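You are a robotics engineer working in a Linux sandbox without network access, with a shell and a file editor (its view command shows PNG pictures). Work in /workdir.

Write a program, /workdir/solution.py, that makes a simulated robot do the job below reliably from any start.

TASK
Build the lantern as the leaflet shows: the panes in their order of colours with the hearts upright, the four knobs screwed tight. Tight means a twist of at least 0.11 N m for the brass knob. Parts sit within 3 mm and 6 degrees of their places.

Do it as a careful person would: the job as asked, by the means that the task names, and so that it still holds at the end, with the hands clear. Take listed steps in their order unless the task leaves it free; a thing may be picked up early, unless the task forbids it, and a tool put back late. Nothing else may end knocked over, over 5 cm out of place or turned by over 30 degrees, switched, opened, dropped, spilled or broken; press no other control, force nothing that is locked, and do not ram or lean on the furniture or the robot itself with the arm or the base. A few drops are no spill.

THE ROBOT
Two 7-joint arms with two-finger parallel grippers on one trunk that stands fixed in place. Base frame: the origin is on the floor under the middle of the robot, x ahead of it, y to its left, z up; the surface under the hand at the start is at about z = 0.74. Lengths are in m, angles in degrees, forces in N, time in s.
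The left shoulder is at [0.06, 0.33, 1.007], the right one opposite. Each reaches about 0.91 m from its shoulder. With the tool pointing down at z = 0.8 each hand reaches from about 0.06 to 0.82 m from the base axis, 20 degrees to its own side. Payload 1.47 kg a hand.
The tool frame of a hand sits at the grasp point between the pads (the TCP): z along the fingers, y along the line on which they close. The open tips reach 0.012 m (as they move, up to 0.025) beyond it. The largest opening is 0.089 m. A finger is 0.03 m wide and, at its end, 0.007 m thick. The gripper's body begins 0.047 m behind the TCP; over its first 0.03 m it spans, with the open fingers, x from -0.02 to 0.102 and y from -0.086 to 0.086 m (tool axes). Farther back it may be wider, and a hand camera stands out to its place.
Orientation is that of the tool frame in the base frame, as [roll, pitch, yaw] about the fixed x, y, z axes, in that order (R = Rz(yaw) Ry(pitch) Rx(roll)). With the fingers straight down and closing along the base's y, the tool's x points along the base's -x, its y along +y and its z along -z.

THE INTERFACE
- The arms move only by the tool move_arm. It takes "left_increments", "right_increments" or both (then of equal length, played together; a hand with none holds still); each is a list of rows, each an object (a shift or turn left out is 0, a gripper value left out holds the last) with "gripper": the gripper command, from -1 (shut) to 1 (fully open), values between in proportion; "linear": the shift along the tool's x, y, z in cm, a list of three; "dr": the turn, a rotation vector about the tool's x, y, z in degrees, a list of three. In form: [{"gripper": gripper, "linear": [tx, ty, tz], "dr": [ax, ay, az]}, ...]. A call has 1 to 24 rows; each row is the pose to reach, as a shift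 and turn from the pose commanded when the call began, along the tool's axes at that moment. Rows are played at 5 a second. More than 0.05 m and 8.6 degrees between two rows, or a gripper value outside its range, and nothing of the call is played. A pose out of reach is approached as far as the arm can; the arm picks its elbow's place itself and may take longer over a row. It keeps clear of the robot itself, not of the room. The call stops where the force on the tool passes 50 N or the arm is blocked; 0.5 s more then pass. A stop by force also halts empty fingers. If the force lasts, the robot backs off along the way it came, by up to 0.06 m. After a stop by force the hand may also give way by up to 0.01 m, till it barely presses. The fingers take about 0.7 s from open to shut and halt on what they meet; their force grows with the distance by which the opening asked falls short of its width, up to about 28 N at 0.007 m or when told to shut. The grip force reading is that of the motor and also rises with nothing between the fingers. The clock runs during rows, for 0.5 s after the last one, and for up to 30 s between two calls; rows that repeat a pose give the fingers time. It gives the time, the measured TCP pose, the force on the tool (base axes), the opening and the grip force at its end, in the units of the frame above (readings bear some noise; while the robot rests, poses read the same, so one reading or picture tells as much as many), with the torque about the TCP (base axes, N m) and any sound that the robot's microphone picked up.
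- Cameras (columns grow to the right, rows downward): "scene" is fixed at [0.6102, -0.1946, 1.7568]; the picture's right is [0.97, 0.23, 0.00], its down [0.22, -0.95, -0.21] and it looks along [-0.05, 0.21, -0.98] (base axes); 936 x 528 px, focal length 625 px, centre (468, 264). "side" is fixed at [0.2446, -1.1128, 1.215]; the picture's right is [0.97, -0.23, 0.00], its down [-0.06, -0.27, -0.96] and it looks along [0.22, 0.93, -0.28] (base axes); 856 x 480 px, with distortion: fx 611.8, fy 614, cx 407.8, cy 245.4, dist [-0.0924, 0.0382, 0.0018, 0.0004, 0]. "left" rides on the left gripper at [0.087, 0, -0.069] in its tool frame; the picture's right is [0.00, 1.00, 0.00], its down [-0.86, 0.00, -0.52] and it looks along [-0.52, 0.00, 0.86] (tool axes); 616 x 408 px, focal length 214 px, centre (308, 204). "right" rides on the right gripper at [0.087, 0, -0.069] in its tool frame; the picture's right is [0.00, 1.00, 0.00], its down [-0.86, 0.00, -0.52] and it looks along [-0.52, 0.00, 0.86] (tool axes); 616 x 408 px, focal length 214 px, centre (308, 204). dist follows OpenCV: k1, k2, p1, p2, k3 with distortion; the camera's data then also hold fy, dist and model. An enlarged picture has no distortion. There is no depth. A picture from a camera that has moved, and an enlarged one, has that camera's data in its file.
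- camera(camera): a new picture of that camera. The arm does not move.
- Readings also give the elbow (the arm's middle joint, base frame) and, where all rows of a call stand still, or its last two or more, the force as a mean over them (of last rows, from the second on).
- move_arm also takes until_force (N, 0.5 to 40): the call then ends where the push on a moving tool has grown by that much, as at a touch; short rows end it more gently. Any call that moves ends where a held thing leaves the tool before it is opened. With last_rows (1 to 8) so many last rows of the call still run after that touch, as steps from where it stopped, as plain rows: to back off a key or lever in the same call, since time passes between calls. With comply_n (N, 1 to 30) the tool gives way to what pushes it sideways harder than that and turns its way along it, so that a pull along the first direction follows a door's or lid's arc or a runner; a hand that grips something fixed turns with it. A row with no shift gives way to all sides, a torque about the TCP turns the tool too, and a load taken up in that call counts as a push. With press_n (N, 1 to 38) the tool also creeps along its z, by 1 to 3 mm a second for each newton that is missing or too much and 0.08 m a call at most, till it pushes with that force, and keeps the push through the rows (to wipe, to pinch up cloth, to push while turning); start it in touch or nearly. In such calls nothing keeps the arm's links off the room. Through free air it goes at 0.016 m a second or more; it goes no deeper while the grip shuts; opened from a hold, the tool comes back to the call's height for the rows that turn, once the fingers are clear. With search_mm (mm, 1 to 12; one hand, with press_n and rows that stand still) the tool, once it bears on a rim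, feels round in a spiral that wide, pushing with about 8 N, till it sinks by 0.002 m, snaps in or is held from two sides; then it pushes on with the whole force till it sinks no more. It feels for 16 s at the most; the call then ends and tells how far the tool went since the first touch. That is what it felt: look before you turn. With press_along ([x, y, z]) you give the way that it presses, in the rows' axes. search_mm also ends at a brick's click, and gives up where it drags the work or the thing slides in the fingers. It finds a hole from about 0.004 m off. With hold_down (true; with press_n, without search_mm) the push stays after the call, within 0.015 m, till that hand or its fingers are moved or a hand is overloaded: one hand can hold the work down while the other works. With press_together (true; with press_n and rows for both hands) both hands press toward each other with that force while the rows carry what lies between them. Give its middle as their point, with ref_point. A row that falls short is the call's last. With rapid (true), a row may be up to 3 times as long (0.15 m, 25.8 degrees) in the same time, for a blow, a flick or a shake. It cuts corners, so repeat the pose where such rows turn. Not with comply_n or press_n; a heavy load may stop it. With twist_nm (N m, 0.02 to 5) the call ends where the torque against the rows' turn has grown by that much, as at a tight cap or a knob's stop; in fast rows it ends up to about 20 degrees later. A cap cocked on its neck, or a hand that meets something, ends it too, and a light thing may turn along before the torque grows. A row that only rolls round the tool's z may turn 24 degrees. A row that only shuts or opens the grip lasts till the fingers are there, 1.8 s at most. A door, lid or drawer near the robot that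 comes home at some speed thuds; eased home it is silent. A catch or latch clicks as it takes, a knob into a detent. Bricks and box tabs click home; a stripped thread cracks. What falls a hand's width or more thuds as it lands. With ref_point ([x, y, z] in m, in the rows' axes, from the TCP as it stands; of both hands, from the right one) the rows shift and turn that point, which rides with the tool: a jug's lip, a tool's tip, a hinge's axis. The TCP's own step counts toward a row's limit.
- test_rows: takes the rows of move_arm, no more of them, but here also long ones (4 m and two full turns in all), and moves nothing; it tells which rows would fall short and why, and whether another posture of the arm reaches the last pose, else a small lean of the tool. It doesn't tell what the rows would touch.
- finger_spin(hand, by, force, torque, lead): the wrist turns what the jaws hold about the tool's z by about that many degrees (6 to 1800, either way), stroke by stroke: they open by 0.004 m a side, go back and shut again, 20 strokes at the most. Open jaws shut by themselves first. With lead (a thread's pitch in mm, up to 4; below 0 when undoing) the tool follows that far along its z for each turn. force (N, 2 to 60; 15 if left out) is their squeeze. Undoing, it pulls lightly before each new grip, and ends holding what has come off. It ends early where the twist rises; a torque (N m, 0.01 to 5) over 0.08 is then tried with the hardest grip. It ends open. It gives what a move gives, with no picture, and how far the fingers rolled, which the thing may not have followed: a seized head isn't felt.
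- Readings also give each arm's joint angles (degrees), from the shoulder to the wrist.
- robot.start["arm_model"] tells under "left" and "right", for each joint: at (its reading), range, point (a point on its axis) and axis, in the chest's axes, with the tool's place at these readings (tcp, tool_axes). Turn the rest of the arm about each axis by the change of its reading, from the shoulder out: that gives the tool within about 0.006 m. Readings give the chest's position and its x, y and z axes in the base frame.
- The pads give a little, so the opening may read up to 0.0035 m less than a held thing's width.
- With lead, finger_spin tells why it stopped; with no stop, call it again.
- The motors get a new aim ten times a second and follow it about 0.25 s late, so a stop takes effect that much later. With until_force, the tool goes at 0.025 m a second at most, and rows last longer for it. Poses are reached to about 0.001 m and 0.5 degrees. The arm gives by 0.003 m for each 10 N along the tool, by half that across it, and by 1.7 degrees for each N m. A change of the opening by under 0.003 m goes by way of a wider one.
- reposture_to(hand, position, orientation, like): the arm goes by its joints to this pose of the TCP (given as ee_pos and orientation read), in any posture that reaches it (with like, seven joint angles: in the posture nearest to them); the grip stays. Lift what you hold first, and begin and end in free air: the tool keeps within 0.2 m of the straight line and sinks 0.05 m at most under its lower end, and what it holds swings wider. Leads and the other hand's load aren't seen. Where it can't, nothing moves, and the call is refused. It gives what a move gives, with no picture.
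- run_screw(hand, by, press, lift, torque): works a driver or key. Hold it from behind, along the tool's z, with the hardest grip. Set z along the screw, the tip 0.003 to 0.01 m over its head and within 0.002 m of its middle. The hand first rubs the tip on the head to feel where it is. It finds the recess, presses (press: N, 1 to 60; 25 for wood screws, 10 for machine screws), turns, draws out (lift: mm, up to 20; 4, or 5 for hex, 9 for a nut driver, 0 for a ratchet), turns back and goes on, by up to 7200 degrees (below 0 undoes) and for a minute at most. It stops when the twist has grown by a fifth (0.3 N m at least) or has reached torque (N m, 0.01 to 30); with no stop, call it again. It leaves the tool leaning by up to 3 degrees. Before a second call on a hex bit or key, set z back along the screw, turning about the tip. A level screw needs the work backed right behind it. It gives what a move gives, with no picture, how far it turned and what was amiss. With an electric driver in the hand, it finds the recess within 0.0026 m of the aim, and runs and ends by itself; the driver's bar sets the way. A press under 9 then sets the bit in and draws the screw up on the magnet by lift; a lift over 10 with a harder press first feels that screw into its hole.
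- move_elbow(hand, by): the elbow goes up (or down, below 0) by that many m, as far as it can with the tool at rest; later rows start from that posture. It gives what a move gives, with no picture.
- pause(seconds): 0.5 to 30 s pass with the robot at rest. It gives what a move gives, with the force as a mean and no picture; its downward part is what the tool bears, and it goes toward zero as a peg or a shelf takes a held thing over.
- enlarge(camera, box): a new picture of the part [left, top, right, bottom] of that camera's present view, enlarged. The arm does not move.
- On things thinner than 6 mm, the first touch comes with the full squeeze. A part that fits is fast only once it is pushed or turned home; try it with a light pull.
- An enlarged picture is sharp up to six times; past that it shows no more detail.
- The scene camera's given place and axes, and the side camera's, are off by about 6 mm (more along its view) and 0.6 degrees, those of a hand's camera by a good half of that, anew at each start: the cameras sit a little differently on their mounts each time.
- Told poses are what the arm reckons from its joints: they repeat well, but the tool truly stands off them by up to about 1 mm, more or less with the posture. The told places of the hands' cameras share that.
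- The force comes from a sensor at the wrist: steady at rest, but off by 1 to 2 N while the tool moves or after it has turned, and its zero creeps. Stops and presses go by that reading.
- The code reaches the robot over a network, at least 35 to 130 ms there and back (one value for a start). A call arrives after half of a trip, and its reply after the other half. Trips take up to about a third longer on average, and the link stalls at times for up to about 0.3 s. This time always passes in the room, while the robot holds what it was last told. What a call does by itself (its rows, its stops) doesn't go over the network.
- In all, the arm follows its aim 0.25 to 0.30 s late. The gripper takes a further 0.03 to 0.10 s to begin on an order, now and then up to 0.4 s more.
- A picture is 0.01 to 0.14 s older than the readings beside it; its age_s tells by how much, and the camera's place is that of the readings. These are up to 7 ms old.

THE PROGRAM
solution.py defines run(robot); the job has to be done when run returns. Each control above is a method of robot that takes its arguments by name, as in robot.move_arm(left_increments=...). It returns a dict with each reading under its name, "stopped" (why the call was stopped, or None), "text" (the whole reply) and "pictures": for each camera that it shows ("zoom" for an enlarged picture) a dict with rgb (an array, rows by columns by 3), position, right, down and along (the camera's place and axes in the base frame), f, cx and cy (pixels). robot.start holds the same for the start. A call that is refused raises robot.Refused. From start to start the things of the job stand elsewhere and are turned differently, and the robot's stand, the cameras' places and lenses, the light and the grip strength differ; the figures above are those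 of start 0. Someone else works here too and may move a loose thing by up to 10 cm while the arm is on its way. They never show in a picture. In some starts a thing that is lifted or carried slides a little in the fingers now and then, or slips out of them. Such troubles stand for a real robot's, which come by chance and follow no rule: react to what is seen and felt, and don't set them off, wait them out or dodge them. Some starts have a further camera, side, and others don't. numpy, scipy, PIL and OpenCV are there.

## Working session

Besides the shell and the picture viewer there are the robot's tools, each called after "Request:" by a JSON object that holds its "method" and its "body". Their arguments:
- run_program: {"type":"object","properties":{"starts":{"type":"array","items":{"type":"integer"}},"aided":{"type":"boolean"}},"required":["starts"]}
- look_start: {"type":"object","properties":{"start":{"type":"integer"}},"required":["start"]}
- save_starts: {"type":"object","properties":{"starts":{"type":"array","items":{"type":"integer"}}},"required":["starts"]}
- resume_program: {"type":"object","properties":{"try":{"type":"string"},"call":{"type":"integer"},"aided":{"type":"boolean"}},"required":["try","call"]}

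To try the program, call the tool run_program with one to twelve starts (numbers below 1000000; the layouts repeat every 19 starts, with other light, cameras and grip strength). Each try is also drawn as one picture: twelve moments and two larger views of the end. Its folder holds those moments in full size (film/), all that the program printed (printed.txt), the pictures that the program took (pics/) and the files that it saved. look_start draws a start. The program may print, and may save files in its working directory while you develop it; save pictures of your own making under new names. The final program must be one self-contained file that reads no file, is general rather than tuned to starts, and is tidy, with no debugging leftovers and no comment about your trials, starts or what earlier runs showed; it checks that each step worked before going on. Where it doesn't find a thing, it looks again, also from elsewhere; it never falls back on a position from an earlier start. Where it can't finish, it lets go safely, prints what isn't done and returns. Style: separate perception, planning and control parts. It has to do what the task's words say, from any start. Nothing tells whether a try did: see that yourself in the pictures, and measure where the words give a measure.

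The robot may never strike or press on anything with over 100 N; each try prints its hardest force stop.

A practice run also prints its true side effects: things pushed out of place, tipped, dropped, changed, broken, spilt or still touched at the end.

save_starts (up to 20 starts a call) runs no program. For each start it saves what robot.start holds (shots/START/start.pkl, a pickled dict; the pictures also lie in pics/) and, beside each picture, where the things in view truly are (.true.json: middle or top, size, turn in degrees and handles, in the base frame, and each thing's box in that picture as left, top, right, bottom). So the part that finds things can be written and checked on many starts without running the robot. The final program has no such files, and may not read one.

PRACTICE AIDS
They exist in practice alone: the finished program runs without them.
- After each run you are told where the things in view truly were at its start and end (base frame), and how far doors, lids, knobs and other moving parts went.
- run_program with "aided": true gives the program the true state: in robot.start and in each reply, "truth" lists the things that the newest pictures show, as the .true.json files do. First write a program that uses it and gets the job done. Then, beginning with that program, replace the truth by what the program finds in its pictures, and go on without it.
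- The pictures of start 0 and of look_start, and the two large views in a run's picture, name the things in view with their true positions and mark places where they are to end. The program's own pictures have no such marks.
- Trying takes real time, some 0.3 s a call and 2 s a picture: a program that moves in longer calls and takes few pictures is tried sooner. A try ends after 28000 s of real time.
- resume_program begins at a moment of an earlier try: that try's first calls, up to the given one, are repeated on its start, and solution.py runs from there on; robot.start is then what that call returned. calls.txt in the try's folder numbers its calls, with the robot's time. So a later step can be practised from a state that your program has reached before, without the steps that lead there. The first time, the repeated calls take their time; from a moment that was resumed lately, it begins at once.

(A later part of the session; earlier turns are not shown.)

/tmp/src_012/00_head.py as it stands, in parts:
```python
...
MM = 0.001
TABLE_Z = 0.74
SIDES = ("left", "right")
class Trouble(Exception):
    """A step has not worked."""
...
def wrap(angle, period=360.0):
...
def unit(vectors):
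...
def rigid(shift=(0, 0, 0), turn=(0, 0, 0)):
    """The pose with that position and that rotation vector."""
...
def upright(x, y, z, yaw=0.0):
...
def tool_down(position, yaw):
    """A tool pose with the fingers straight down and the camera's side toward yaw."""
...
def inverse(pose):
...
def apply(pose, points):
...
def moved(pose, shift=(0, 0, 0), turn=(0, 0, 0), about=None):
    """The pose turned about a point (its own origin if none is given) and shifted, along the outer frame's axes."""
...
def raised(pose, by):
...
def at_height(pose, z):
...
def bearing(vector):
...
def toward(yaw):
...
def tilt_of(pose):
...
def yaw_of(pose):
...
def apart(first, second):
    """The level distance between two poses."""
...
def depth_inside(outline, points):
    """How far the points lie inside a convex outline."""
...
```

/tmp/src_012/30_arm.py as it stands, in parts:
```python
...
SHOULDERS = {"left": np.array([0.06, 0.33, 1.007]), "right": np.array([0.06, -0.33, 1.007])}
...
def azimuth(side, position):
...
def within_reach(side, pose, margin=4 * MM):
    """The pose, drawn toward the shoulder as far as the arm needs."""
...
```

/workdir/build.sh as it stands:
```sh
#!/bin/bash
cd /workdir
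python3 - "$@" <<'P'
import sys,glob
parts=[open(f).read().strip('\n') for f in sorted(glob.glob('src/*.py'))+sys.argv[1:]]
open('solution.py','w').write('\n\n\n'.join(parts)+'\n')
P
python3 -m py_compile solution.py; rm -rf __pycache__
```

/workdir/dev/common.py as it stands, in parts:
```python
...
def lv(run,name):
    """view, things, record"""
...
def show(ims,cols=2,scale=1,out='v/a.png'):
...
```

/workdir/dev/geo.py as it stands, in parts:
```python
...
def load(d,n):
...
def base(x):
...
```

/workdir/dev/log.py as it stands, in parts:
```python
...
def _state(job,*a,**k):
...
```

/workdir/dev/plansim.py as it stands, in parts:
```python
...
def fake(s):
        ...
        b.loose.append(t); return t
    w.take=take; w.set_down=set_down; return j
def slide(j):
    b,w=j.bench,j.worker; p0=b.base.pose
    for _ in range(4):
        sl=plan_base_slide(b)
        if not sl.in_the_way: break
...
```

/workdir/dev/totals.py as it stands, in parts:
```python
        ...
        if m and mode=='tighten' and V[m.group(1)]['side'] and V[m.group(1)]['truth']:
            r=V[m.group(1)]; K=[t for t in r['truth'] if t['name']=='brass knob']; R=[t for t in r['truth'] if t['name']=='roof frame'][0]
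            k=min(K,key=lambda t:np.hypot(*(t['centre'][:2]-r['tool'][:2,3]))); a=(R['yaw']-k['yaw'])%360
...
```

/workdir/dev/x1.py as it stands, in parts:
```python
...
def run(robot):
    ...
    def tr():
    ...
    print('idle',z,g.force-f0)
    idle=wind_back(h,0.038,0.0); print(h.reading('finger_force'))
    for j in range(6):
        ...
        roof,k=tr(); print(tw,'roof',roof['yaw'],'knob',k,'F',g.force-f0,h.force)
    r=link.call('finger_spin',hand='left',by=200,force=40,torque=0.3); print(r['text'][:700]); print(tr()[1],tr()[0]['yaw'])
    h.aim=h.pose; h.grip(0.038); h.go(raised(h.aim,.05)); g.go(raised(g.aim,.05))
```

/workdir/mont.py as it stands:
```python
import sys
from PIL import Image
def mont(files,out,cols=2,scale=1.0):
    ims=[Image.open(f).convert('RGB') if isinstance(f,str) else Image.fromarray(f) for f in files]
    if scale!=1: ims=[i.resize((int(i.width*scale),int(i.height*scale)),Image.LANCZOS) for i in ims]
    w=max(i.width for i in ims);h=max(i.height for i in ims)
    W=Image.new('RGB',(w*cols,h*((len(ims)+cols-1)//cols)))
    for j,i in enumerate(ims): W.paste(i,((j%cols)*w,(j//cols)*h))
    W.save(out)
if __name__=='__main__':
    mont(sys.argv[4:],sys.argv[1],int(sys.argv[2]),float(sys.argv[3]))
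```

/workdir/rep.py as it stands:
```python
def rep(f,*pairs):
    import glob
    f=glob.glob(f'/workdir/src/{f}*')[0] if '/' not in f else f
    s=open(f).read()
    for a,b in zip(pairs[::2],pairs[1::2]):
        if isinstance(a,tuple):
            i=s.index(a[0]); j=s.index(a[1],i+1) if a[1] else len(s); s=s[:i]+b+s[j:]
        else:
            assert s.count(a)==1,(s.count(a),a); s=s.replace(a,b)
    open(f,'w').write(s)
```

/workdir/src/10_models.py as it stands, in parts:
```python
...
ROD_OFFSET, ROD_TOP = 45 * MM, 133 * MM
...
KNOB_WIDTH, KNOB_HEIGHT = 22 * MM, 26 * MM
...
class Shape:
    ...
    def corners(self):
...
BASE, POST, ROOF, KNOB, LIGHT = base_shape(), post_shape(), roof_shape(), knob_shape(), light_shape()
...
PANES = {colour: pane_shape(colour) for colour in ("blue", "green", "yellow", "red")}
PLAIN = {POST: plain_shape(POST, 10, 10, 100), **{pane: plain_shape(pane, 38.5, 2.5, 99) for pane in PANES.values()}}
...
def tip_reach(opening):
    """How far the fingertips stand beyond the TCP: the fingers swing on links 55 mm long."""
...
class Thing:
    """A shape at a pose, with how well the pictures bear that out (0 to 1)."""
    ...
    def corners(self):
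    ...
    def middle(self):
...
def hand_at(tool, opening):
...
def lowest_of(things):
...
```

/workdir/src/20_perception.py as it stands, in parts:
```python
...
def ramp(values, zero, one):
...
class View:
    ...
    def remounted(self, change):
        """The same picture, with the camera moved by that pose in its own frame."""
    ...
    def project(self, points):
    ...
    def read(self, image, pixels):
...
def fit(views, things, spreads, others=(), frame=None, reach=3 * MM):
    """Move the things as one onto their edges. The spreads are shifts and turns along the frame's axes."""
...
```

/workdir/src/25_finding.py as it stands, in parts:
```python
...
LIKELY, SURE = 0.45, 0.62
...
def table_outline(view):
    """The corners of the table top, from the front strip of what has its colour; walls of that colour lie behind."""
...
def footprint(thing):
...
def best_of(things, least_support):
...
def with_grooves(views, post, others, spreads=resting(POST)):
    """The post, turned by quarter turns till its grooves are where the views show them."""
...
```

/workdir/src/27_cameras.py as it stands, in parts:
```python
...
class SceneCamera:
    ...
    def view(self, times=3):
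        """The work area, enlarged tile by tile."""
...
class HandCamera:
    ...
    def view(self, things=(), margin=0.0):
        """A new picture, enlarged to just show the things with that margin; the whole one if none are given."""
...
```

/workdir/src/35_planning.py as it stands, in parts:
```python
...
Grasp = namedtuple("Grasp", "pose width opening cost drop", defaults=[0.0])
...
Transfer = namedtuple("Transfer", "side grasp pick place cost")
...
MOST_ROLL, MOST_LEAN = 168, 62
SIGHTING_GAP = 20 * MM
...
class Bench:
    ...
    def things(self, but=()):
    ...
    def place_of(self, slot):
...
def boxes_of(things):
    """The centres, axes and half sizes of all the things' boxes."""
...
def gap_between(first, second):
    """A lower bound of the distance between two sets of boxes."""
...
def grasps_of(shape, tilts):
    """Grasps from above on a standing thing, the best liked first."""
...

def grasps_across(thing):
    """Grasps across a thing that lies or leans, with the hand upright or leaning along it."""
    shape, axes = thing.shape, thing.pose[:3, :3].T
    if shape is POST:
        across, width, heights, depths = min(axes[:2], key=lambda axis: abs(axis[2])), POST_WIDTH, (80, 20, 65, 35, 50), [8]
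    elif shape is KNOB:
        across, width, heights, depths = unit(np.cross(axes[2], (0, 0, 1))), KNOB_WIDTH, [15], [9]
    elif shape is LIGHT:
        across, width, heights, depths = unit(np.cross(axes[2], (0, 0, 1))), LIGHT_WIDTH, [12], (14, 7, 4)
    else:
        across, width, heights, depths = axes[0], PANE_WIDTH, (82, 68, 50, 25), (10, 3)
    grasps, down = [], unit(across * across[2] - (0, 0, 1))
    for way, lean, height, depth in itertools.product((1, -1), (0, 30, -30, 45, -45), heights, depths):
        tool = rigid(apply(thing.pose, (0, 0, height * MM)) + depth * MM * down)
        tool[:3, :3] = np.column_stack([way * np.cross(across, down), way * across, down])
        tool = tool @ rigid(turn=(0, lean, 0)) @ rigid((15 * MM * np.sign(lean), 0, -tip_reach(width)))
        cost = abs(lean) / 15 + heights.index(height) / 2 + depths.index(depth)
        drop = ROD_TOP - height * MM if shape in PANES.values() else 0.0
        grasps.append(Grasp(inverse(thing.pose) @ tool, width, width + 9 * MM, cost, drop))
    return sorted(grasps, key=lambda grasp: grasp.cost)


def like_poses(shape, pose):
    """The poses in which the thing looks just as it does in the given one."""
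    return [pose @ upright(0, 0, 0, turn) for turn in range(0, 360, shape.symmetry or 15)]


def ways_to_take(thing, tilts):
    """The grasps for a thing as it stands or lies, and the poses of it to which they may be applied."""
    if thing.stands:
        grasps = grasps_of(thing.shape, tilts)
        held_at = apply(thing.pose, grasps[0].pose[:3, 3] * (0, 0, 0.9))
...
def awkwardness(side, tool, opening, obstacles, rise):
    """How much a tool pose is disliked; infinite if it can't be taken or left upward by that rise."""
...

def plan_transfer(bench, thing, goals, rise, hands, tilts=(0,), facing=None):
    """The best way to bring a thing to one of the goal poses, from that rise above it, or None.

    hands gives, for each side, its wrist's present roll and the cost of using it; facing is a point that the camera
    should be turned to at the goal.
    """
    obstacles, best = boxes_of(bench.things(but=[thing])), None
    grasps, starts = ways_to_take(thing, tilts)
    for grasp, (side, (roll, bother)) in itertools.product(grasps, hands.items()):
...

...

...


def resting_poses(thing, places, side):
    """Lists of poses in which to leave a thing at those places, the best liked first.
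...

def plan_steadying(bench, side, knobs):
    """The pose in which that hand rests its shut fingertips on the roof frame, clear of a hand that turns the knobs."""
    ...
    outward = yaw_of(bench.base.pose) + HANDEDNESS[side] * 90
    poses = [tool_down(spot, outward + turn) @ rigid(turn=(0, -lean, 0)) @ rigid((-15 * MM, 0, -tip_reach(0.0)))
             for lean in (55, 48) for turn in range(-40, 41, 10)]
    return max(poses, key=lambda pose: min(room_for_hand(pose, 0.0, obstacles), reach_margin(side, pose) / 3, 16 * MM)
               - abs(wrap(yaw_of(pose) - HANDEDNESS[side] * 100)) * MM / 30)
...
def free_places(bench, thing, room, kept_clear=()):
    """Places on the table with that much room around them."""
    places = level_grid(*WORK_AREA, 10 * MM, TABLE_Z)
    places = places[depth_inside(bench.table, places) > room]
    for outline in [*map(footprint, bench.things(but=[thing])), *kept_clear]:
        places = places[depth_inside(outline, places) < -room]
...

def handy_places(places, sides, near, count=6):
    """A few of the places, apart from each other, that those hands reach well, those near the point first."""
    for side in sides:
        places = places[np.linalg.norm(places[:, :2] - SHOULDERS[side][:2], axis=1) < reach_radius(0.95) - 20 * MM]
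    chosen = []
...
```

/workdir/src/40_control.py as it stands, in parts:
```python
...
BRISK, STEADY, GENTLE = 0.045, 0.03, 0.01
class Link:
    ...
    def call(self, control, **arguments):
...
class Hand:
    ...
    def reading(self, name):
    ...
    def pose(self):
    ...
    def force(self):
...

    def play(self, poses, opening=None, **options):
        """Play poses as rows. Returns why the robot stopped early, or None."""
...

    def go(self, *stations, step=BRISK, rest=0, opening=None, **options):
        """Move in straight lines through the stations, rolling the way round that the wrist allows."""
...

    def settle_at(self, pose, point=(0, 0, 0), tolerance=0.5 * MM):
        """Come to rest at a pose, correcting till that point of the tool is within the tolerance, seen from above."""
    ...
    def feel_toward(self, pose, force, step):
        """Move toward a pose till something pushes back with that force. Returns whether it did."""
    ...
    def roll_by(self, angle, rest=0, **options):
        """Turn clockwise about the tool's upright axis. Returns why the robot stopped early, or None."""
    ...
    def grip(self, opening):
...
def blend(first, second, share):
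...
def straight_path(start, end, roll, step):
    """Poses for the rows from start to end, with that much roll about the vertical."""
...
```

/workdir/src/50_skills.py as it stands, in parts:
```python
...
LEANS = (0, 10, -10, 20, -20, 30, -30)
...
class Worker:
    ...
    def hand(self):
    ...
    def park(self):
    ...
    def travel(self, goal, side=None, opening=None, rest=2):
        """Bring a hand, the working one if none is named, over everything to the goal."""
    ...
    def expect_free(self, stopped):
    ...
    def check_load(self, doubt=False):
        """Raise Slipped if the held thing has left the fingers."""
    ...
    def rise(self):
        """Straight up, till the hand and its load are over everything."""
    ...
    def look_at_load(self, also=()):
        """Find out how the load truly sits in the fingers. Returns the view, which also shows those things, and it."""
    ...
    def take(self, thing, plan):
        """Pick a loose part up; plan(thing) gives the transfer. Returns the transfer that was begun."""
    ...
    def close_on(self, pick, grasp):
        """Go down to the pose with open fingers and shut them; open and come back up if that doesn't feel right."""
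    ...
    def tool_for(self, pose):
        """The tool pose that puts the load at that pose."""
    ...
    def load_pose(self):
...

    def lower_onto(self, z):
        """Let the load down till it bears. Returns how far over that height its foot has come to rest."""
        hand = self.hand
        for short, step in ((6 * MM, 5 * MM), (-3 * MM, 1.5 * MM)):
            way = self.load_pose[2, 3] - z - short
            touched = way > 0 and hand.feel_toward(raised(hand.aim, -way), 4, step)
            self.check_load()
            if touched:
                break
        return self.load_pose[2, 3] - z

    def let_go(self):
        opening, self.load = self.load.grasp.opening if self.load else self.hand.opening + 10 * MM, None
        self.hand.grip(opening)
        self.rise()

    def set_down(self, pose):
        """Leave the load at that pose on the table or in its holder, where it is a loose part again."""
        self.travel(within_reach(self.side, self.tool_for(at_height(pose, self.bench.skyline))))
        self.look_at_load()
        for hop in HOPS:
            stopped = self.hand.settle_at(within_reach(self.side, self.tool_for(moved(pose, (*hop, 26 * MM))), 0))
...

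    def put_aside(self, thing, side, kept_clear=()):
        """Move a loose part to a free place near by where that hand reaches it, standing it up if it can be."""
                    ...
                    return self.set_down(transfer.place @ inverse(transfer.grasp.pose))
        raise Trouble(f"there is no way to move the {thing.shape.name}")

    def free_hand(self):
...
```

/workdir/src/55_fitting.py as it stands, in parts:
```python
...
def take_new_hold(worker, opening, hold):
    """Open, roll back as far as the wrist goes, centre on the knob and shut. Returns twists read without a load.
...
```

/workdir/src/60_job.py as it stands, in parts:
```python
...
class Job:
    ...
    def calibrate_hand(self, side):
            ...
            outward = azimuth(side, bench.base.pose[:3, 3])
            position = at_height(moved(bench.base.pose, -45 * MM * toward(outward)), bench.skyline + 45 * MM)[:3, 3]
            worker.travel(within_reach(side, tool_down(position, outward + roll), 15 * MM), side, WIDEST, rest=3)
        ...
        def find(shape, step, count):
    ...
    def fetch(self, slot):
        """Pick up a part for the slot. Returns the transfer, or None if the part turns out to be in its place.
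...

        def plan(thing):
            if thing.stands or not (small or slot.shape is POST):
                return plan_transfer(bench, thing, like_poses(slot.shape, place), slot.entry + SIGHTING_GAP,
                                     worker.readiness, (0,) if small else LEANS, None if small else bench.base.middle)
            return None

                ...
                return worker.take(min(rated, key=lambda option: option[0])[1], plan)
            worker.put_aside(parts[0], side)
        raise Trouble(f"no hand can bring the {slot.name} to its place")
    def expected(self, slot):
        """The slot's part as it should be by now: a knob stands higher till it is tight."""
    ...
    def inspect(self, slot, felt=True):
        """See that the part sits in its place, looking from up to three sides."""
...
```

```bash
cd /workdir && grep -h "slipped" runs/01[2-7]*/log.txt | cut -c1-100; python3 - <<'E'
from rep import rep
rep('25',
'''    """The corners of the table top, from the front strip of what has its colour; walls of that colour lie behind."""
''','''    """The corners of the table top, from the front strip of what has its colour.

    Walls of that colour lie behind it, and the robot's grey foot is darker.
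    """
''',
('    areas = np.bincount(labels.ravel()','    if not chosen.any()'),
'''    labels = labels.ravel()
    sizes = np.bincount(labels, labels > 0, count)
    levels = np.bincount(labels, view.read(view.rgb, pixels)[:, 1], count) / np.maximum(sizes, 1)
    chosen = ((sizes * step ** 2 > 0.004) & (levels > 0.6 * levels[sizes.argmax()]))[labels]
''',
('    found = sorted(found + fit([view], [thing], spreads','    best = best_of(found, SURE)'),
'''    found = found[:2] + fit([view], [thing], spreads, others, reach=4 * MM)
    if shape is POST:
        found = [with_grooves([view], post, others, spreads) for post in found]
''')
rep('55',
'''    hand.play([turned] * 4)
    slack = min(hand.force[2], 1.0)
''','''    hand.play([turned] * 4, KNOB_WIDTH + 4 * MM)
    slack = hand.force[2]
    hand.grip(0.0)
''')
E
cat > /tmp/t3.py <<'E'
exec(open('/workdir/dev/common.py').read())
import os,re
ims=[]
for d in sorted(glob.glob('runs/017_*')+glob.glob('runs/012_*')):
    run=os.path.basename(d)
    st=sorted(glob.glob(d+'/state*.pkl'),key=lambda f:int(re.findall(r'state(\d+)',f)[0]))
    if len(st)<2: continue
    S=pickle.load(open(st[1],'rb'))
    v,T,r=lv(run,1); v=v.remounted(S['scene']); im=v.rgb.copy(); t=table_outline(v)
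    cv2.polylines(im,[v.project(np.c_[t,[TABLE_Z]*4]).astype(np.int32)],True,(255,0,0),5)
    ims.append(cv2.resize(im,(300,int(300*im.shape[0]/im.shape[1])),interpolation=cv2.INTER_AREA)); print(run,(t*1000).round()[[0,3]].tolist(),round(1000*np.linalg.norm(t[0]-t[3])))
show(ims,6)
E
python3 /tmp/t3.py
```

```text
 364 #125 TROUBLE the tea light slipped out of the fingers
 384 #133 TROUBLE the post slipped out of the fingers
 665 #272 TROUBLE the red pane slipped out of the fingers
 708 #338 TROUBLE the knob slipped out of the fingers
 129 #54 TROUBLE the knob slipped out of the fingers
 298 #131 TROUBLE the post slipped out of the fingers
 928 #444 TROUBLE the knob slipped out of the fingers
012_start100 [[452.0, -344.0], [452.0, 436.0]] 780
012_start101 [[444.0, -344.0], [452.0, 440.0]] 784
012_start106 [[500.0, -344.0], [500.0, 436.0]] 780
012_start110 [[396.0, -292.0], [404.0, 489.0]] 781
012_start111 [[400.0, -392.0], [400.0, 388.0]] 780
012_start112 [[400.0, -396.0], [400.0, 392.0]] 788
012_start96 [[452.0, -292.0], [452.0, 488.0]] 780
012_start97 [[400.0, -296.0], [400.0, 488.0]] 784
017_start114 [[452.0, -345.0], [446.0, 436.0]] 781
017_start115 [[448.0, -292.0], [448.0, 488.0]] 780
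017_start116 [[400.0, -292.0], [400.0, 488.0]] 780
017_start117 [[400.0, -348.0], [400.0, 436.0]] 784
017_start118 [[400.0, -292.0], [400.0, 488.0]] 780
017_start119 [[452.0, -344.0], [452.0, 436.0]] 780
017_start120 [[448.0, -344.0], [448.0, 436.0]] 780
017_start121 [[400.0, -296.0], [400.0, 488.0]] 784
017_start126 [[452.0, -196.0], [452.0, 588.0]] 784
017_start132 [[500.0, -244.0], [500.0, 536.0]] 780
```

View /workdir/v/a.png

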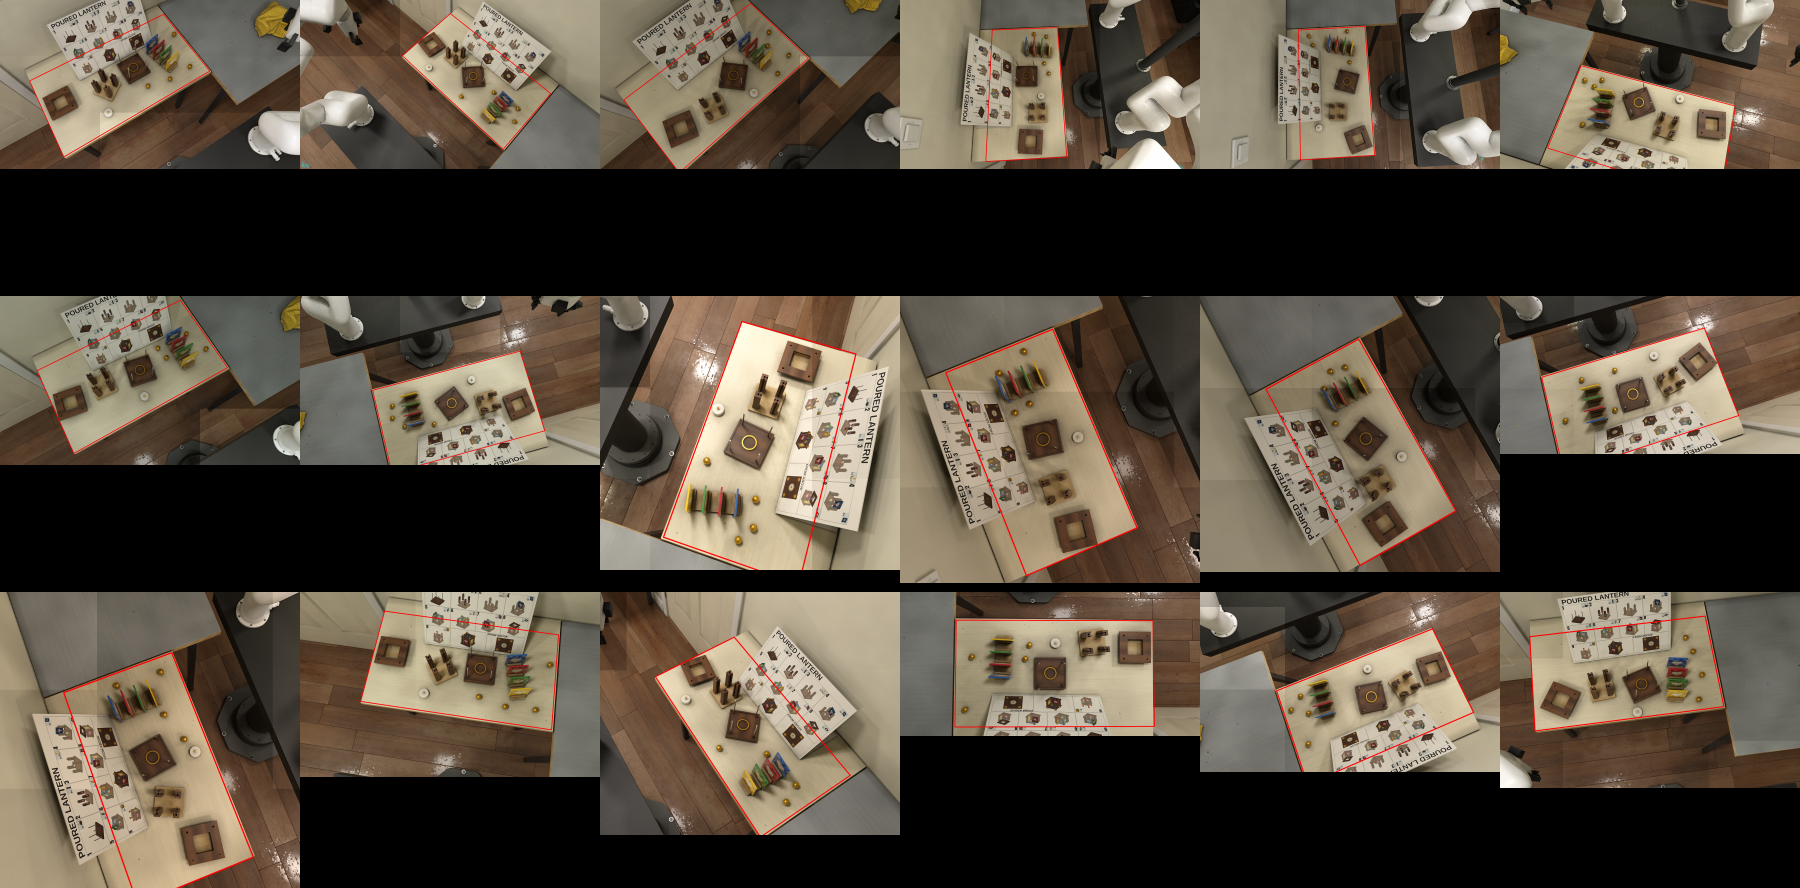

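```bash
cd /workdir && python3 - <<'E'
from rep import rep
rep('40',
('    def go(self, *stations','    def settle_at'),
'''    def path(self, stations, step):
        """Poses on straight lines through the stations, rolling the way round that the wrist allows."""
        poses, start = [], self.aim
        facing = azimuth(self.side, start[:3, 3]) + self.roll
        yaw = facing + wrap(yaw_of(start) - facing)
        for station in stations:
            roll = wrap(yaw_of(station) - yaw)
            twist = yaw + roll - azimuth(self.side, station[:3, 3])
            if abs(twist) > 180 and (abs(roll) > 10 or apart(start, station) > 0.03):
                roll -= math.copysign(360, twist)
            poses += straight_path(start, station, roll, step)
            start, yaw = station, yaw + roll
        return poses

    def go(self, *stations, step=BRISK, rest=0, opening=None, **options):
        stopped = self.play(self.path(stations, step) + [stations[-1]] * rest, opening, **options)
        if rest and not stopped:
            self.aim = blend(self.aim, self.pose, 0.3 + 0.6 * ramp(apart(self.aim, self.pose), 0.4 * MM, 1.2 * MM))
        return stopped

''')
rep('50',
('    def lower_onto','    def let_go'),
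'''    def lower_onto(self, z):
        """Let the load down till it bears. Returns how far over that height its foot has come to rest."""
        hand = self.hand
        for short, step in ((6 * MM, 5 * MM), (-7 * MM, 1.5 * MM)):
            way = self.load_pose[2, 3] - z - short
            touched = way > 0 and hand.feel_toward(raised(hand.aim, -way), 4, step)
            self.check_load()
            if touched:
                return self.load_pose[2, 3] - z
        raise Trouble(f"nothing bears the {self.load.shape.name}")

    def has_room(self, poses):
        """Whether the hand and its load, even if that slides down, pass through those poses without touching anything."""
        obstacles = boxes_of([*self.bench.things(), *self.helping_hand])
        for tool in poses:
            moving = [*hand_at(tool, self.load.grasp.width), Thing(self.load.shape, raised(tool @ self.load.in_tool, -12 * MM))]
            if lowest_of(moving) < TABLE_Z + 3 * MM or gap_between(boxes_of(moving), obstacles) < 5 * MM:
                return False
        return True

''',
('        self.travel(within_reach(self.side, self.tool_for(at_height(pose, self.bench.skyline))))','        self.look_at_load()\n        for hop'),
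'''        for lift in (0, 25 * MM):
            low = [within_reach(self.side, raised(tool, lift), 0) for tool in (self.hand.aim, self.tool_for(raised(pose, 26 * MM)))]
            if self.has_room(self.hand.path(low, GENTLE)[2:]):
                self.expect_free(self.hand.go(*low, step=STEADY, rest=2))
                break
        else:
            self.travel(within_reach(self.side, self.tool_for(at_height(pose, self.bench.skyline))))
''')
rep('35',
'''    places = places[depth_inside(bench.table, places) > room]
''','''    places = places[depth_inside(bench.table, places) > room + 25 * MM]
''',
('def grasps_across','def like_poses'),
'''def grasps_across(thing):
    """Grasps across a thing that lies or leans, with the hand upright or leaning along it.

    A knob is nearly as long as it is wide, and may be taken askew too.
    """
    shape, axes = thing.shape, thing.pose[:3, :3].T
    level = unit(np.cross(axes[2], (0, 0, 1)))
    if shape is POST:
        lines, heights, depths = [(min(axes[:2], key=lambda axis: abs(axis[2])), 20)], (80, 20, 65, 35, 50), [8]
    elif shape is KNOB:
        lines = [(apply(upright(0, 0, 0, skew), level), width) for skew, width in
                 ((0, 22), (18, 24), (-18, 24), (90, 25), (68, 26), (-68, 26), (40, 27), (-40, 27))]
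        heights, depths = [14.5], [9]
    elif shape is LIGHT:
        lines, heights, depths = [(level, 37.5)], [12], (14, 7, 4)
    else:
        lines, heights, depths = [(axes[0], 77)], (82, 68, 50, 25), (10, 3)
    grasps = []
    for rank, (across, width) in enumerate(lines):
        down, width = unit(across * across[2] - (0, 0, 1)), width * MM
        for way, lean, height, depth in itertools.product((1, -1), (0, 30, -30, 45, -45), heights, depths):
            tool = rigid(apply(thing.pose, (0, 0, height * MM)) + depth * MM * down)
            tool[:3, :3] = np.column_stack([way * np.cross(across, down), way * across, down])
            tool = tool @ rigid(turn=(0, lean, 0)) @ rigid((15 * MM * np.sign(lean), 0, -tip_reach(width)))
            cost = abs(lean) / 15 + heights.index(height) / 2 + depths.index(depth) + 2 * ((rank + 1) // 2)
            drop = ROD_TOP - height * MM if shape in PANES.values() else 0.0
            grasps.append(Grasp(inverse(thing.pose) @ tool, width, width + 9 * MM, cost, drop))
    return sorted(grasps, key=lambda grasp: grasp.cost)


''')
E
cat > dev/mc.py <<'E'
"""Monte-Carlo of rescue plans: mc.py SHAPE N"""
import sys; _a=sys.argv[1:]; __name__='x'
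exec(open('/workdir/dev/plansim.py').read())
import copy
kind,N=_a[0],int(_a[1]); rng=np.random.default_rng(int(_a[2]) if _a[2:] else 0); ok=0
for n in range(N):
    s=int(rng.integers(19)); j=fake(s); b=j.bench; slide(j); j.out=[]
    ks=[i for i,st in enumerate(j.steps) if kind in st.name]; k=ks[rng.integers(len(ks))]; slot=j.steps[k]
    for st in j.steps[:k]:
        b.loose.remove(min([t for t in b.loose if t.shape is st.shape],key=lambda t:apart(t.pose,b.base.pose))); b.built[st.name]=j.expected(st)
    t=[t for t in b.loose if t.shape is slot.shape][0]; b.loose.remove(t); H=slot.shape.corners[-1,2]
    while True:
        u=rng.uniform(); p=t.pose[:2,3]*(1-u)+u*b.place_of(slot)[:2,3]+rng.normal(size=2)*.04
        q=Thing(slot.shape,upright(*p,0,rng.uniform(0,360))@rigid(turn=(90,0,0))@rigid((0,0,-H/2))@upright(0,0,0,180*rng.integers(2)),1.)
        q.pose=raised(q.pose,TABLE_Z-q.corners[:,2].min())
        if gap_between(boxes_of([q]),boxes_of(b.things()))>1e-3 and depth_inside(b.table,q.middle)>.02 and all(depth_inside(footprint(o),q.middle)<0 for o in b.things()): break
    b.loose.append(q); t0=time.time()
    try: j.fetch(slot); ok+=1; r='ok'
    except Trouble as e: r='FAIL '+str(e)
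    near=min(b.things(but=[q]),key=lambda o:gap_between(boxes_of([q]),boxes_of([o])))
    print(s,slot.name,(q.middle[:2]*1000).round(),'ax %.0f'%bearing(q.pose[:3,2]),near.shape.name,'%.0f'%(1000*gap_between(boxes_of([q]),boxes_of([near]))),' '.join(j.out),r,'%.0fs'%(time.time()-t0),flush=True)
print(ok,'of',N)
E
(timeout 500 python3 dev/mc.py knob 24 > /tmp/a.txt 2>&1 &  timeout 500 python3 dev/mc.py post 24 > /tmp/b.txt 2>&1; wait); cat /tmp/a.txt /tmp/b.txt
```

```text
16 front right knob [ 621. -205.] ax -113 pane rack 13 kR5/0>45 >45 kR1 ok 1s
5 front left knob [ 627. -321.] ax 173 pane rack 93 kR6/45>33 >12 kR1 ok 1s
3 back left knob [639.  47.] ax -80 base 1  FAIL there is no way to move the knob 2s
0 back left knob [501. -72.] ax -19 base 20 kL8/30>30 >90 kL14/45>28 >45 kL1 ok 9s
1 front right knob [ 460. -153.] ax -116 pane rack 66 kR7/45>33 >12 kR1 ok 1s
8 back right knob [ 561. -159.] ax 166 pane rack 24 kR10/30>30 >90 kR4/45>33 >12 kR1 ok 3s
17 front left knob [ 523. -341.] ax -102 pane rack 85 kR6/45>33 >12 kR1 ok 2s
0 back left knob [585.  97.] ax -66 post stand 7  FAIL there is no way to move the knob 2s
6 back left knob [694. -24.] ax 56 leaflet 21 kR11/45>45 >90 kR8/45>33 >12 kR1 ok 3s
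0 front left knob [ 673. -279.] ax -151 pane rack 61 kR6/45>33 >12 kR1 ok 1s
0 back left knob [497. -72.] ax 163 base 21 kL8/45>13 >45 kL1 ok 3s
12 front left knob [625. -85.] ax 47 pane rack 24 kL1/0>45 >45 kL1 ok 3s
8 back right knob [ 588. -151.] ax 179 pane rack 31 kR8/30>55 >65 kL6/45>20 >0 kL1 ok 2s
16 front left knob [ 709. -332.] ax -30 leaflet 60 kR3/0>45 >45 kR1 ok 1s
12 back right knob [536. -81.] ax 116 pane rack 29 kL2/0>45 >45 kL1 ok 3s
8 back left knob [ 616. -109.] ax 25 base 23 kR10/30>30 >90 kL6/45>33 >12 kL1 ok 2s
3 back right knob [616. -60.] ax -67 base 7 kR9/45>33 >12 kR1 ok 1s
13 back right knob [ 736. -179.] ax -121 knob 20 kR7/30>18 >45 kR1 ok 3s
2 front left knob [435. -55.] ax 153 pane rack 21 kL4/45>33 >12 kL1 ok 2s
6 back right knob [641. -76.] ax -166 base 26 kR10/30>30 >90 kR4/45>33 >12 kR1 ok 3s
1 back left knob [ 511. -228.] ax 83 pane rack 52 kL4/45>33 >12 kL2 ok 3s
15 back right knob [560. -61.] ax -169 base 2  FAIL there is no way to move the knob 2s
9 back left knob [550. -12.] ax 57 base 4  FAIL there is no way to move the knob 2s
3 back left knob [652.  35.] ax -97 base 14  FAIL there is no way to move the knob 2s
19 of 24
16 front right post [482. 138.] ax 119 post stand 28 pL3/30>60 >0 pL1 ok 1s
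17 back right post [677. 112.] ax 89 leaflet 5  FAIL there is no way to move the post 0s
0 back left post [704. 137.] ax 85 leaflet 6  FAIL there is no way to move the post 0s
0 back right post [640. -62.] ax -127 base 5  FAIL there is no way to move the post 0s
12 front right post [565. 241.] ax -56 tea light 39 pL4/30>60 >0 pL1 ok 2s
2 back left post [516. 268.] ax -97 tea light 7 pL6/30>60 >0 pL1 ok 3s
10 front right post [477. 147.] ax -21 base 1 pL4/30>60 >0 pL1 ok 1s
1 front right post [544. 176.] ax 38 post 7 pL4/30>60 >0 pL1 ok 1s
12 front left post [617. 249.] ax 48 post stand 3 pL6/30>60 >0 pL1 ok 2s
10 front right post [542. 141.] ax -24 post stand 8  FAIL there is no way to move the post 0s
17 back right post [ 590. -131.] ax 3 base 13  FAIL there is no way to move the post 0s
2 front right post [552. 148.] ax 7 base 2  FAIL there is no way to move the post 0s
10 front right post [458. 119.] ax 57 base 5  FAIL there is no way to move the post 0s
16 back right post [528.  78.] ax 138 post stand 4 pL5/45>45 >0 pL1 ok 1s
5 front left post [544.  88.] ax -27 base 12 pL4/30>60 >0 pL1 ok 1s
8 back right post [494.  37.] ax -155 base 17  FAIL there is no way to move the post 0s
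18 front right post [551. 222.] ax 109 post stand 24 pL4/30>60 >0 pL1 ok 2s
3 front right post [503. 216.] ax 123 post stand 2 pL6/30>60 >0 pL1 ok 1s
12 front right post [624. 215.] ax 94 post stand 23 pL4/30>60 >0 pL1 ok 3s
9 back right post [639. 323.] ax -150 post stand 2 pL5/30>60 >0 pL1 ok 1s
16 back right post [517. 171.] ax -136 post stand 2 pL4/30>60 >0 pL1 ok 1s
6 front left post [671.  58.] ax -26 base 10  FAIL there is no way to move the post 0s
9 front right post [498. 147.] ax -168 base 13  FAIL there is no way to move the post 0s
13 front left post [420. 121.] ax -80 post stand 24 pL4/30>60 >0 pL1 ok 4s
14 of 24
```

```bash
cd /workdir && python3 - <<'E'
from rep import rep
rep('35',
'''def plan_steadying(bench, side, knobs):''',
'''def fingertips_on(spot, yaw, lean):
    """The tool pose in which the lowest edge of the shut fingertips lies on the spot."""
    return tool_down(spot, yaw) @ rigid(turn=(0, lean, 0)) @ rigid((15 * MM * np.sign(lean), 0, -tip_reach(0.0)))


def plan_drag(bench, thing):
    """How to draw a fallen thing into the open with the shut fingertips pressed on its top, or None."""
    obstacles, (centres, axes, halves) = boxes_of(bench.things(but=[thing])), boxes_of([thing])
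    shares = np.linspace(0, 1, 9)[1:]

    def room(shift):
        return gap_between((centres + shift, axes, halves - 2.4 * MM), obstacles)

    shifts = [way * MM * toward(yaw) for way in (30, 60, 100, 150) for yaw in range(0, 360, 10)]
    shifts = [shift for shift in shifts if depth_inside(bench.table, thing.middle + shift) > 45 * MM
              and room(shift) > room(0) + 8 * MM and all(room(share * shift) > 0 for share in shares)]
    shifts.sort(key=lambda shift: 0.2 * np.linalg.norm(shift) + 0.1 * shift[0] - min(room(shift), 60 * MM))

    thickness = np.ptp(thing.shape.corners, axis=0).min()
    offsets = (0, 30 * MM, -30 * MM) if thing.shape in PLAIN else [0]
    presses = [(awkwardness(side, tool, 0.0, obstacles, 30 * MM) + abs(offset) / 0.02 + abs(lean) / 30, side, tool)
               for side, offset, yaw, lean in itertools.product(SIDES, offsets, range(0, 360, 15), (0, 25, -25, 45, -45))
               for tool in [fingertips_on(thing.middle + offset * thing.pose[:3, 2] + (0, 0, thickness / 2), yaw, lean)]]
    presses = sorted((press for press in presses if press[0] < math.inf), key=lambda press: press[0])
    for shift, (cost, side, tool) in itertools.product(shifts, presses[:40]):
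        if all(awkwardness(side, moved(tool, share * shift), 0.0, obstacles, 30 * MM) < math.inf for share in shares):
            return Transfer(side, None, tool, moved(tool, shift), cost)
    return None


def plan_steadying(bench, side, knobs):''',
('    poses = [tool_down(spot, outward + turn) @ rigid(turn=(0, -lean','    return max(poses, key=lambda pose: min(room_for_hand'),
'''    poses = [fingertips_on(spot, outward + turn, lean) for lean in (-55, -48) for turn in range(-40, 41, 10)]
''',
('        for way, lean, height, depth in itertools.product((1, -1), (0, 30','            drop = ROD_TOP'),
'''        for way, (lean, inset), height, depth in itertools.product((1, -1), stances, heights, depths):
            tool = rigid(apply(thing.pose, (0, 0, height * MM)) + depth * MM * down)
            tool[:3, :3] = np.column_stack([way * np.cross(across, down), way * across, down])
            tool = tool @ rigid((inset * MM, 0, 0), (0, lean, 0)) @ rigid((15 * MM * np.sign(lean), 0, -tip_reach(width)))
            cost = abs(lean) / 15 + abs(inset) / 3 + heights.index(height) / 2 + depths.index(depth) + 2 * ((rank + 1) // 2)
''',
'''    grasps = []
    for rank''','''    grasps, stances = [], [(0, 0), (30, 0), (-30, 0), (45, 0), (-45, 0), (20, -15), (-20, 15)]
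    for rank''')
rep('50',
'''        raise Trouble(f"there is no way to move the {thing.shape.name}")
''','''        return self.drag_out(thing)

    def drag_out(self, thing):
        """Draw a fallen part out of a place where the fingers can't get round it."""
        drag = None if thing.stands else plan_drag(self.bench, thing)
        if drag is None:
            raise Trouble(f"there is no way to move the {thing.shape.name}")
        self.travel(raised(drag.pick, 15 * MM), drag.side, 0.0)
        hand, shift, thing.support = self.hand, (drag.place - drag.pick)[:3, 3], 0.0
        if hand.feel_toward(raised(drag.pick, -5 * MM), 3, 1.5 * MM):
            hand.go(moved(hand.aim, shift), step=5 * MM, **hand.pressing(5))
            thing.pose = moved(thing.pose, shift)
        self.rise()
''')
rep('40',
'''    def play(self, poses''','''    def pressing(self, force):
        """The options of a move during which the hand presses straight down."""
        return {"press_n": force, "press_along": (-self.aim[2, :3]).tolist()}

    def play(self, poses''')
rep('60','''        for _ in range(4):
            parts = [''','''        for _ in range(7):
            parts = [''')
rep('dev/plansim.py','''    w.take=take;''','''    def drag_out(t):
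        d=plan_drag(b,t)
        if d is None: raise Trouble('no way')
        sh=(d.place-d.pick)[:3,3]; t.pose=moved(t.pose,sh); j.out.append('drag%s/%.0f'%((sh[:2]*1000).round(),180-tilt_of(d.pick)))
    w.drag_out=drag_out; w.take=take;''')
E
(timeout 550 python3 dev/mc.py pane 20 > /tmp/c.txt 2>&1 &  (timeout 250 python3 dev/mc.py knob 24 > /tmp/a.txt 2>&1; timeout 300 python3 dev/mc.py post 24 > /tmp/b.txt 2>&1); wait); cat /tmp/a.txt /tmp/b.txt | grep "drag\|FAIL\| of "; cat /tmp/c.txt
```

```text
3 back left knob [639.  47.] ax -80 base 1  FAIL no way 2s
15 back right knob [648. -81.] ax -169 leaflet 21 drag[ 28. -10.]/45 drag[ 59. -10.]/25 kR15/20>41 >45 kR1 ok 7s
3 back left knob [652.  35.] ax -97 base 14  FAIL no way 2s
22 of 24
17 back right post [636. 234.] ax 89 post stand 38 drag[-15. -26.]/0 drag[-26. 148.]/0 pL3/30>60 >0 pL1 ok 2s
0 back left post [687.  39.] ax 85 leaflet 23 drag[-17. -98.]/45 pR8/30>60 >0 pR3 ok 2s
0 back right post [668. -73.] ax -127 leaflet 26 drag[ 28. -10.]/0 FAIL no way 1s
10 front right post [401. 192.] ax -24 tea light 37 drag[-141.   51.]/25 pL4/30>60 >0 pL1 ok 3s
17 back right post [ 619. -121.] ax 3 base 21 drag[28. 10.]/45 FAIL no way 1s
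2 front right post [393. 131.] ax 7 base 40 drag[-60.   0.]/25 drag[-98. -17.]/0 pL4/30>60 >0 pL1 ok 5s
10 front right post [402. 140.] ax 57 tea light 50 drag[-56.  21.]/0 pL3/30>60 >0 pL1 ok 3s
8 back right post [434.  27.] ax -155 base 38 drag[-59. -10.]/25 pL3/30>60 >0 pL1 ok 2s
6 front left post [661.  86.] ax -26 leaflet 20 drag[-10.  28.]/0 FAIL no way 1s
9 front right post [498. 147.] ax -168 base 13  FAIL no way 1s
20 of 24
16 yellow pane [ 436. -167.] ax -35 knob 1 yR9/30>60 ok 0s
3 blue pane [ 665. -252.] ax -44 knob 5 bR10/30>60 ok 0s
16 yellow pane [ 440. -143.] ax 65 base 13 yL9/30>30 >90 yL6/30>60 ok 1s
11 blue pane [734. -16.] ax 54 leaflet 7 bR9/30>30 >90 bR6/30>60 ok 0s
12 blue pane [609. 106.] ax -152 base 4 bR4 >90 bR5/30>60 ok 1s
15 green pane [467. 119.] ax -160 base 17 gR6/45>45 ok 0s
0 yellow pane [443. -88.] ax 71 knob 1 yL2 >90 yL5/30>60 ok 1s
5 yellow pane [ 610. -275.] ax -68 pane rack 4 yR8/30>60 ok 0s
13 yellow pane [411. -98.] ax -145 pane rack 15 yL6/30>60 ok 0s
15 yellow pane [422. -37.] ax 31 pane rack 9 yL6 >90 yL5/30>60 ok 1s
10 red pane [614. -60.] ax 94 base 2  FAIL no way 2s
18 red pane [675.  55.] ax -114 base 8 rL2 >90 rL2 >90 rL2 >90 rL2 >90 rL2 >90 rL2 >90 rL2 >90 FAIL no hand can bring the red pane to its place 5s
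0 green pane [566. -99.] ax -4 knob 7  FAIL no way 2s
16 green pane [ 637. -122.] ax 78 leaflet 17 gR15/20>20 >90 gR6/30>60 ok 1s
6 red pane [500. -93.] ax -175 base 7 rL9/45>45 ok 0s
17 yellow pane [ 401. -168.] ax 81 knob 31 drag[-52.  30.]/0 yL7/30>60 ok 2s
9 blue pane [635. 101.] ax -77 leaflet 1  FAIL no way 1s
13 red pane [388.  61.] ax -103 base 50 rL7/45>45 ok 0s
0 red pane [443. -13.] ax -178 base 11 rL6/30>60 ok 0s
5 blue pane [666. -53.] ax -86 base 15  FAIL no way 1s
15 of 20
```

```bash
cd /workdir && python3 - <<'E'
from rep import rep
rep('35',
'def plan_transfer(bench, thing, goals, rise, hands, tilts=(0,), facing=None):','def plan_transfer(bench, thing, goals, rise, hands, tilts=(0,), facing=None, pose=None):',
'''    should be turned to at the goal.
''','''    should be turned to at the goal. With a pose, the plan is for the thing as if it were there.
''',
'grasps, starts = ways_to_take(thing, tilts)','grasps, starts = ways_to_take(thing if pose is None else Thing(thing.shape, pose), tilts)',
'def handy_places(places, sides, near, count=6):','def handy_places(places, side, near, count):',
'that those hands reach well','that the hand reaches well',
'''    for side in sides:
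        places = places[np.linalg.norm(places[:, :2] - SHOULDERS''','''    places = places[np.linalg.norm(places[:, :2] - SHOULDERS''')
rep('50',
('    def put_aside','    def drag_out'),
'''    def put_aside(self, thing, side, kept_clear=(), useful=None):
        """Move a loose part to a free place near by where that hand reaches it, standing it up if it can be.

        useful(thing, pose), if given, tells whether leaving it in that pose would be of any help.
        """
        def plan(thing):
            return plan_transfer(self.bench, thing, goals, 30 * MM, self.readiness, LEANS)

        for room in np.array([45, 30, 15]) * MM + np.linalg.norm(thing.shape.corners[0, :2]):
            places = handy_places(free_places(self.bench, thing, room, kept_clear), side, thing.middle, 12 if useful else 6)
            for goals in resting_poses(thing, places, side):
                if useful and plan(thing):
                    goals = [goal for goal in goals if useful(thing, goal)]
                if plan(thing):
                    transfer = self.take(thing, plan)
                    return self.set_down(transfer.place @ inverse(transfer.grasp.pose))
        return self.drag_out(thing)

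''')
rep('60',
'''        def plan(thing):
            if thing.stands''','''        def plan(thing, pose=None):
            if thing.stands''',
'''                return plan_transfer(bench, thing, like_poses(slot.shape, place), slot.entry + SIGHTING_GAP,
                                     worker.readiness, (0,) if small else LEANS, None if small else bench.base.middle)
''','''                return plan_transfer(bench, thing, like_poses(slot.shape, place), slot.entry + SIGHTING_GAP,
                                     worker.readiness, (0,) if small else LEANS, None if small else bench.base.middle, pose)
''',
'worker.put_aside(parts[0], side)','worker.put_aside(parts[0], side, useful=plan if slot.shape in PANES.values() else None)')
import pickle
for s in (115,116,119,120):
    V=pickle.load(open(f'runs/017_start{s}/views.pkl','rb')); print(s,V['v001']['pose'][:3,3])
E
timeout 400 python3 dev/mc.py pane 12 | tail -9
cat > dev/x3.py <<'E'
def run(robot):
    job=Job(robot); w,b=job.worker,job.bench
    job.prepare()
    p=np.array(robot.start['pictures']['scene']['position'])
    side=min(_SIDE,key=lambda e:np.linalg.norm(p-e[0]))[1]; helper=[s for s in SIDES if s!=side][0]
    slot=[s for s in job.steps if s.name==f'back {side} knob'][0]
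    for s in job.steps:
        if s.shape in (POST,ROOF) or s is slot: job.persist(job.install,s)
    _state(job)
    experiment(job,slot,side,helper)
def experiment(job,slot,side,helper):
    w,b=job.worker,job.bench
    pose=plan_steadying(b,helper,[job.expected(slot)])
    w.park(); w.travel(raised(pose,14*MM),helper,0.0); H=w.hand
    H.feel_toward(raised(pose,-6*MM),3,1.5*MM)
    H.play([H.aim]*8,**H.pressing(8),hold_down=True); print(w.link.readings['text'][-300:]); w.side,w.helper=None,helper
    grasp=grasps_of(KNOB,(0,))[0]
    def hold():
        position=apply(b.place_of(slot),grasp.pose[:3,3])+(0,0,MM)
        return tool_down(position,azimuth(side,position)+MOST_ROLL-8)
    w.travel(within_reach(side,raised(hold(),42*MM)),side,grasp.opening); h=w.hand
    job.inspect(slot); w.travel(within_reach(side,raised(hold(),42*MM)),side,grasp.opening,rest=0); w.close_on(hold(),grasp)
    S=dict(prev=None,tot=330)
    def ang(cmd=0):
        T=w.link.call('enlarge',camera=side,box=[0,0,616,408])['truth']
        k=[t for t in T if t['name']=='brass knob' and t['centre'][2]>.86]; R=[t for t in T if t['name']=='roof frame']
        if not k or not R: return 'none'
        a=R[0]['yaw']-k[0]['yaw']
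        if S['prev'] is not None: S['tot']+=wrap(a-S['prev']-cmd)+cmd
        S['prev']=a; return '%d(r%d h%.1f)'%(S['tot'],R[0]['yaw'],H.force[2])
    print(side,'ff',h.reading('finger_force'),'w',h.opening,ang())
    for k in range(5):
        if k==1:
            h.grip(grasp.opening); o=[]
            while h.roll<125: h.roll_by(-40,rest=2); o.append((round(h.roll),round(100*h.twist)))
            print('free',o)
        take_new_hold(w,grasp.opening,hold); a=h.roll+MOST_ROLL
        if k==2:
            o=[]; a=0
            while h.roll>-125: h.roll_by(40,rest=2); a+=40; o.append((round(h.roll),round(100*h.twist)))
            print('loose',o)
        else: h.roll_by(a,twist_nm=.2)
        print(ang(a),end=' ')
    take_new_hold(w,grasp.opening,hold); a=2130-S['tot']; h.roll_by(a); print(ang(a))
    def back():
        take_new_hold(w,grasp.opening,hold); h.grip(grasp.opening); h.roll_by(170); h.grip(0.)
        a=max(2130-S['tot'],-165); h.roll_by(a); print('\nback',ang(a/2))
    take_new_hold(w,grasp.opening,hold); print('steps:')
    for k in range(12):
        h.roll_by(12,rest=1); t=h.twist; print(round(100*t),ang(6),end=' ; ')
        if t>.27: break
    back(); print('slow stops:')
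    for t in (.08,.11,.14,.17,.20,.23):
        h.grip(grasp.opening-8*MM); h.grip(0.); st=h.aim; r0=h.roll
        stop=h.play([st@rigid(turn=(0,0,3*i)) for i in range(1,25)],twist_nm=t)
        print(t,bool(stop),'%.0f'%(r0-h.roll),round(100*h.twist),ang(10),end=' ; ')
        if h.roll<-90: take_new_hold(w,grasp.opening,hold)
    back(); print('spins:')
    for t in (.11,.14,.17,.20,.25):
        r=w.link.call('finger_spin',hand=side,by=120,force=60,torque=t,lead=.8); h.aim=h.pose
        print(t,ang(20),r['text'][r['text'].find('rolled'):].replace('\n',' | ')[:260])
    back(); print('fast:')
    for t in (.16,.22,.22):
        take_new_hold(w,grasp.opening,hold); r0=h.roll
        stop=h.roll_by(200,twist_nm=t); print(t,bool(stop),'%.0f'%(r0-h.roll),ang(40),end=' ; ')
    w.let_go(); w.park()
E
```

```text
115 [0.5349 0.2259 1.9872]
116 [0.4866 0.1721 1.7706]
119 [ 0.2891 -0.0522  1.8062]
120 [ 0.2086 -0.3415  1.9541]
12 blue pane [609. 106.] ax -152 base 4 bR4 >90 bR5/30>60 ok 3s
15 green pane [467. 119.] ax -160 base 17 gR6/45>45 ok 0s
0 yellow pane [443. -88.] ax 71 knob 1 yL2 >90 yL5/30>60 ok 2s
5 yellow pane [ 610. -275.] ax -68 pane rack 4 yR8/30>60 ok 0s
13 yellow pane [411. -98.] ax -145 pane rack 15 yL6/30>60 ok 0s
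15 yellow pane [422. -37.] ax 31 pane rack 9 yL6 >90 yL5/30>60 ok 3s
10 red pane [614. -60.] ax 94 base 2  FAIL no way 2s
18 red pane [685.  84.] ax -114 leaflet 21 drag[10. 28.]/0 FAIL no way 5s
10 of 12
```

```bash
cd /workdir && echo "_SIDE=[(np.array([0.5349,0.2259,1.9872]),'left'),(np.array([0.4866,0.1721,1.7706]),'right'),(np.array([0.2891,-0.0522,1.8062]),'left'),(np.array([0.2086,-0.3415,1.9541]),'right')]" >> dev/x3.py && ./build.sh dev/log.py dev/x3.py
```

```text
(no output)
```

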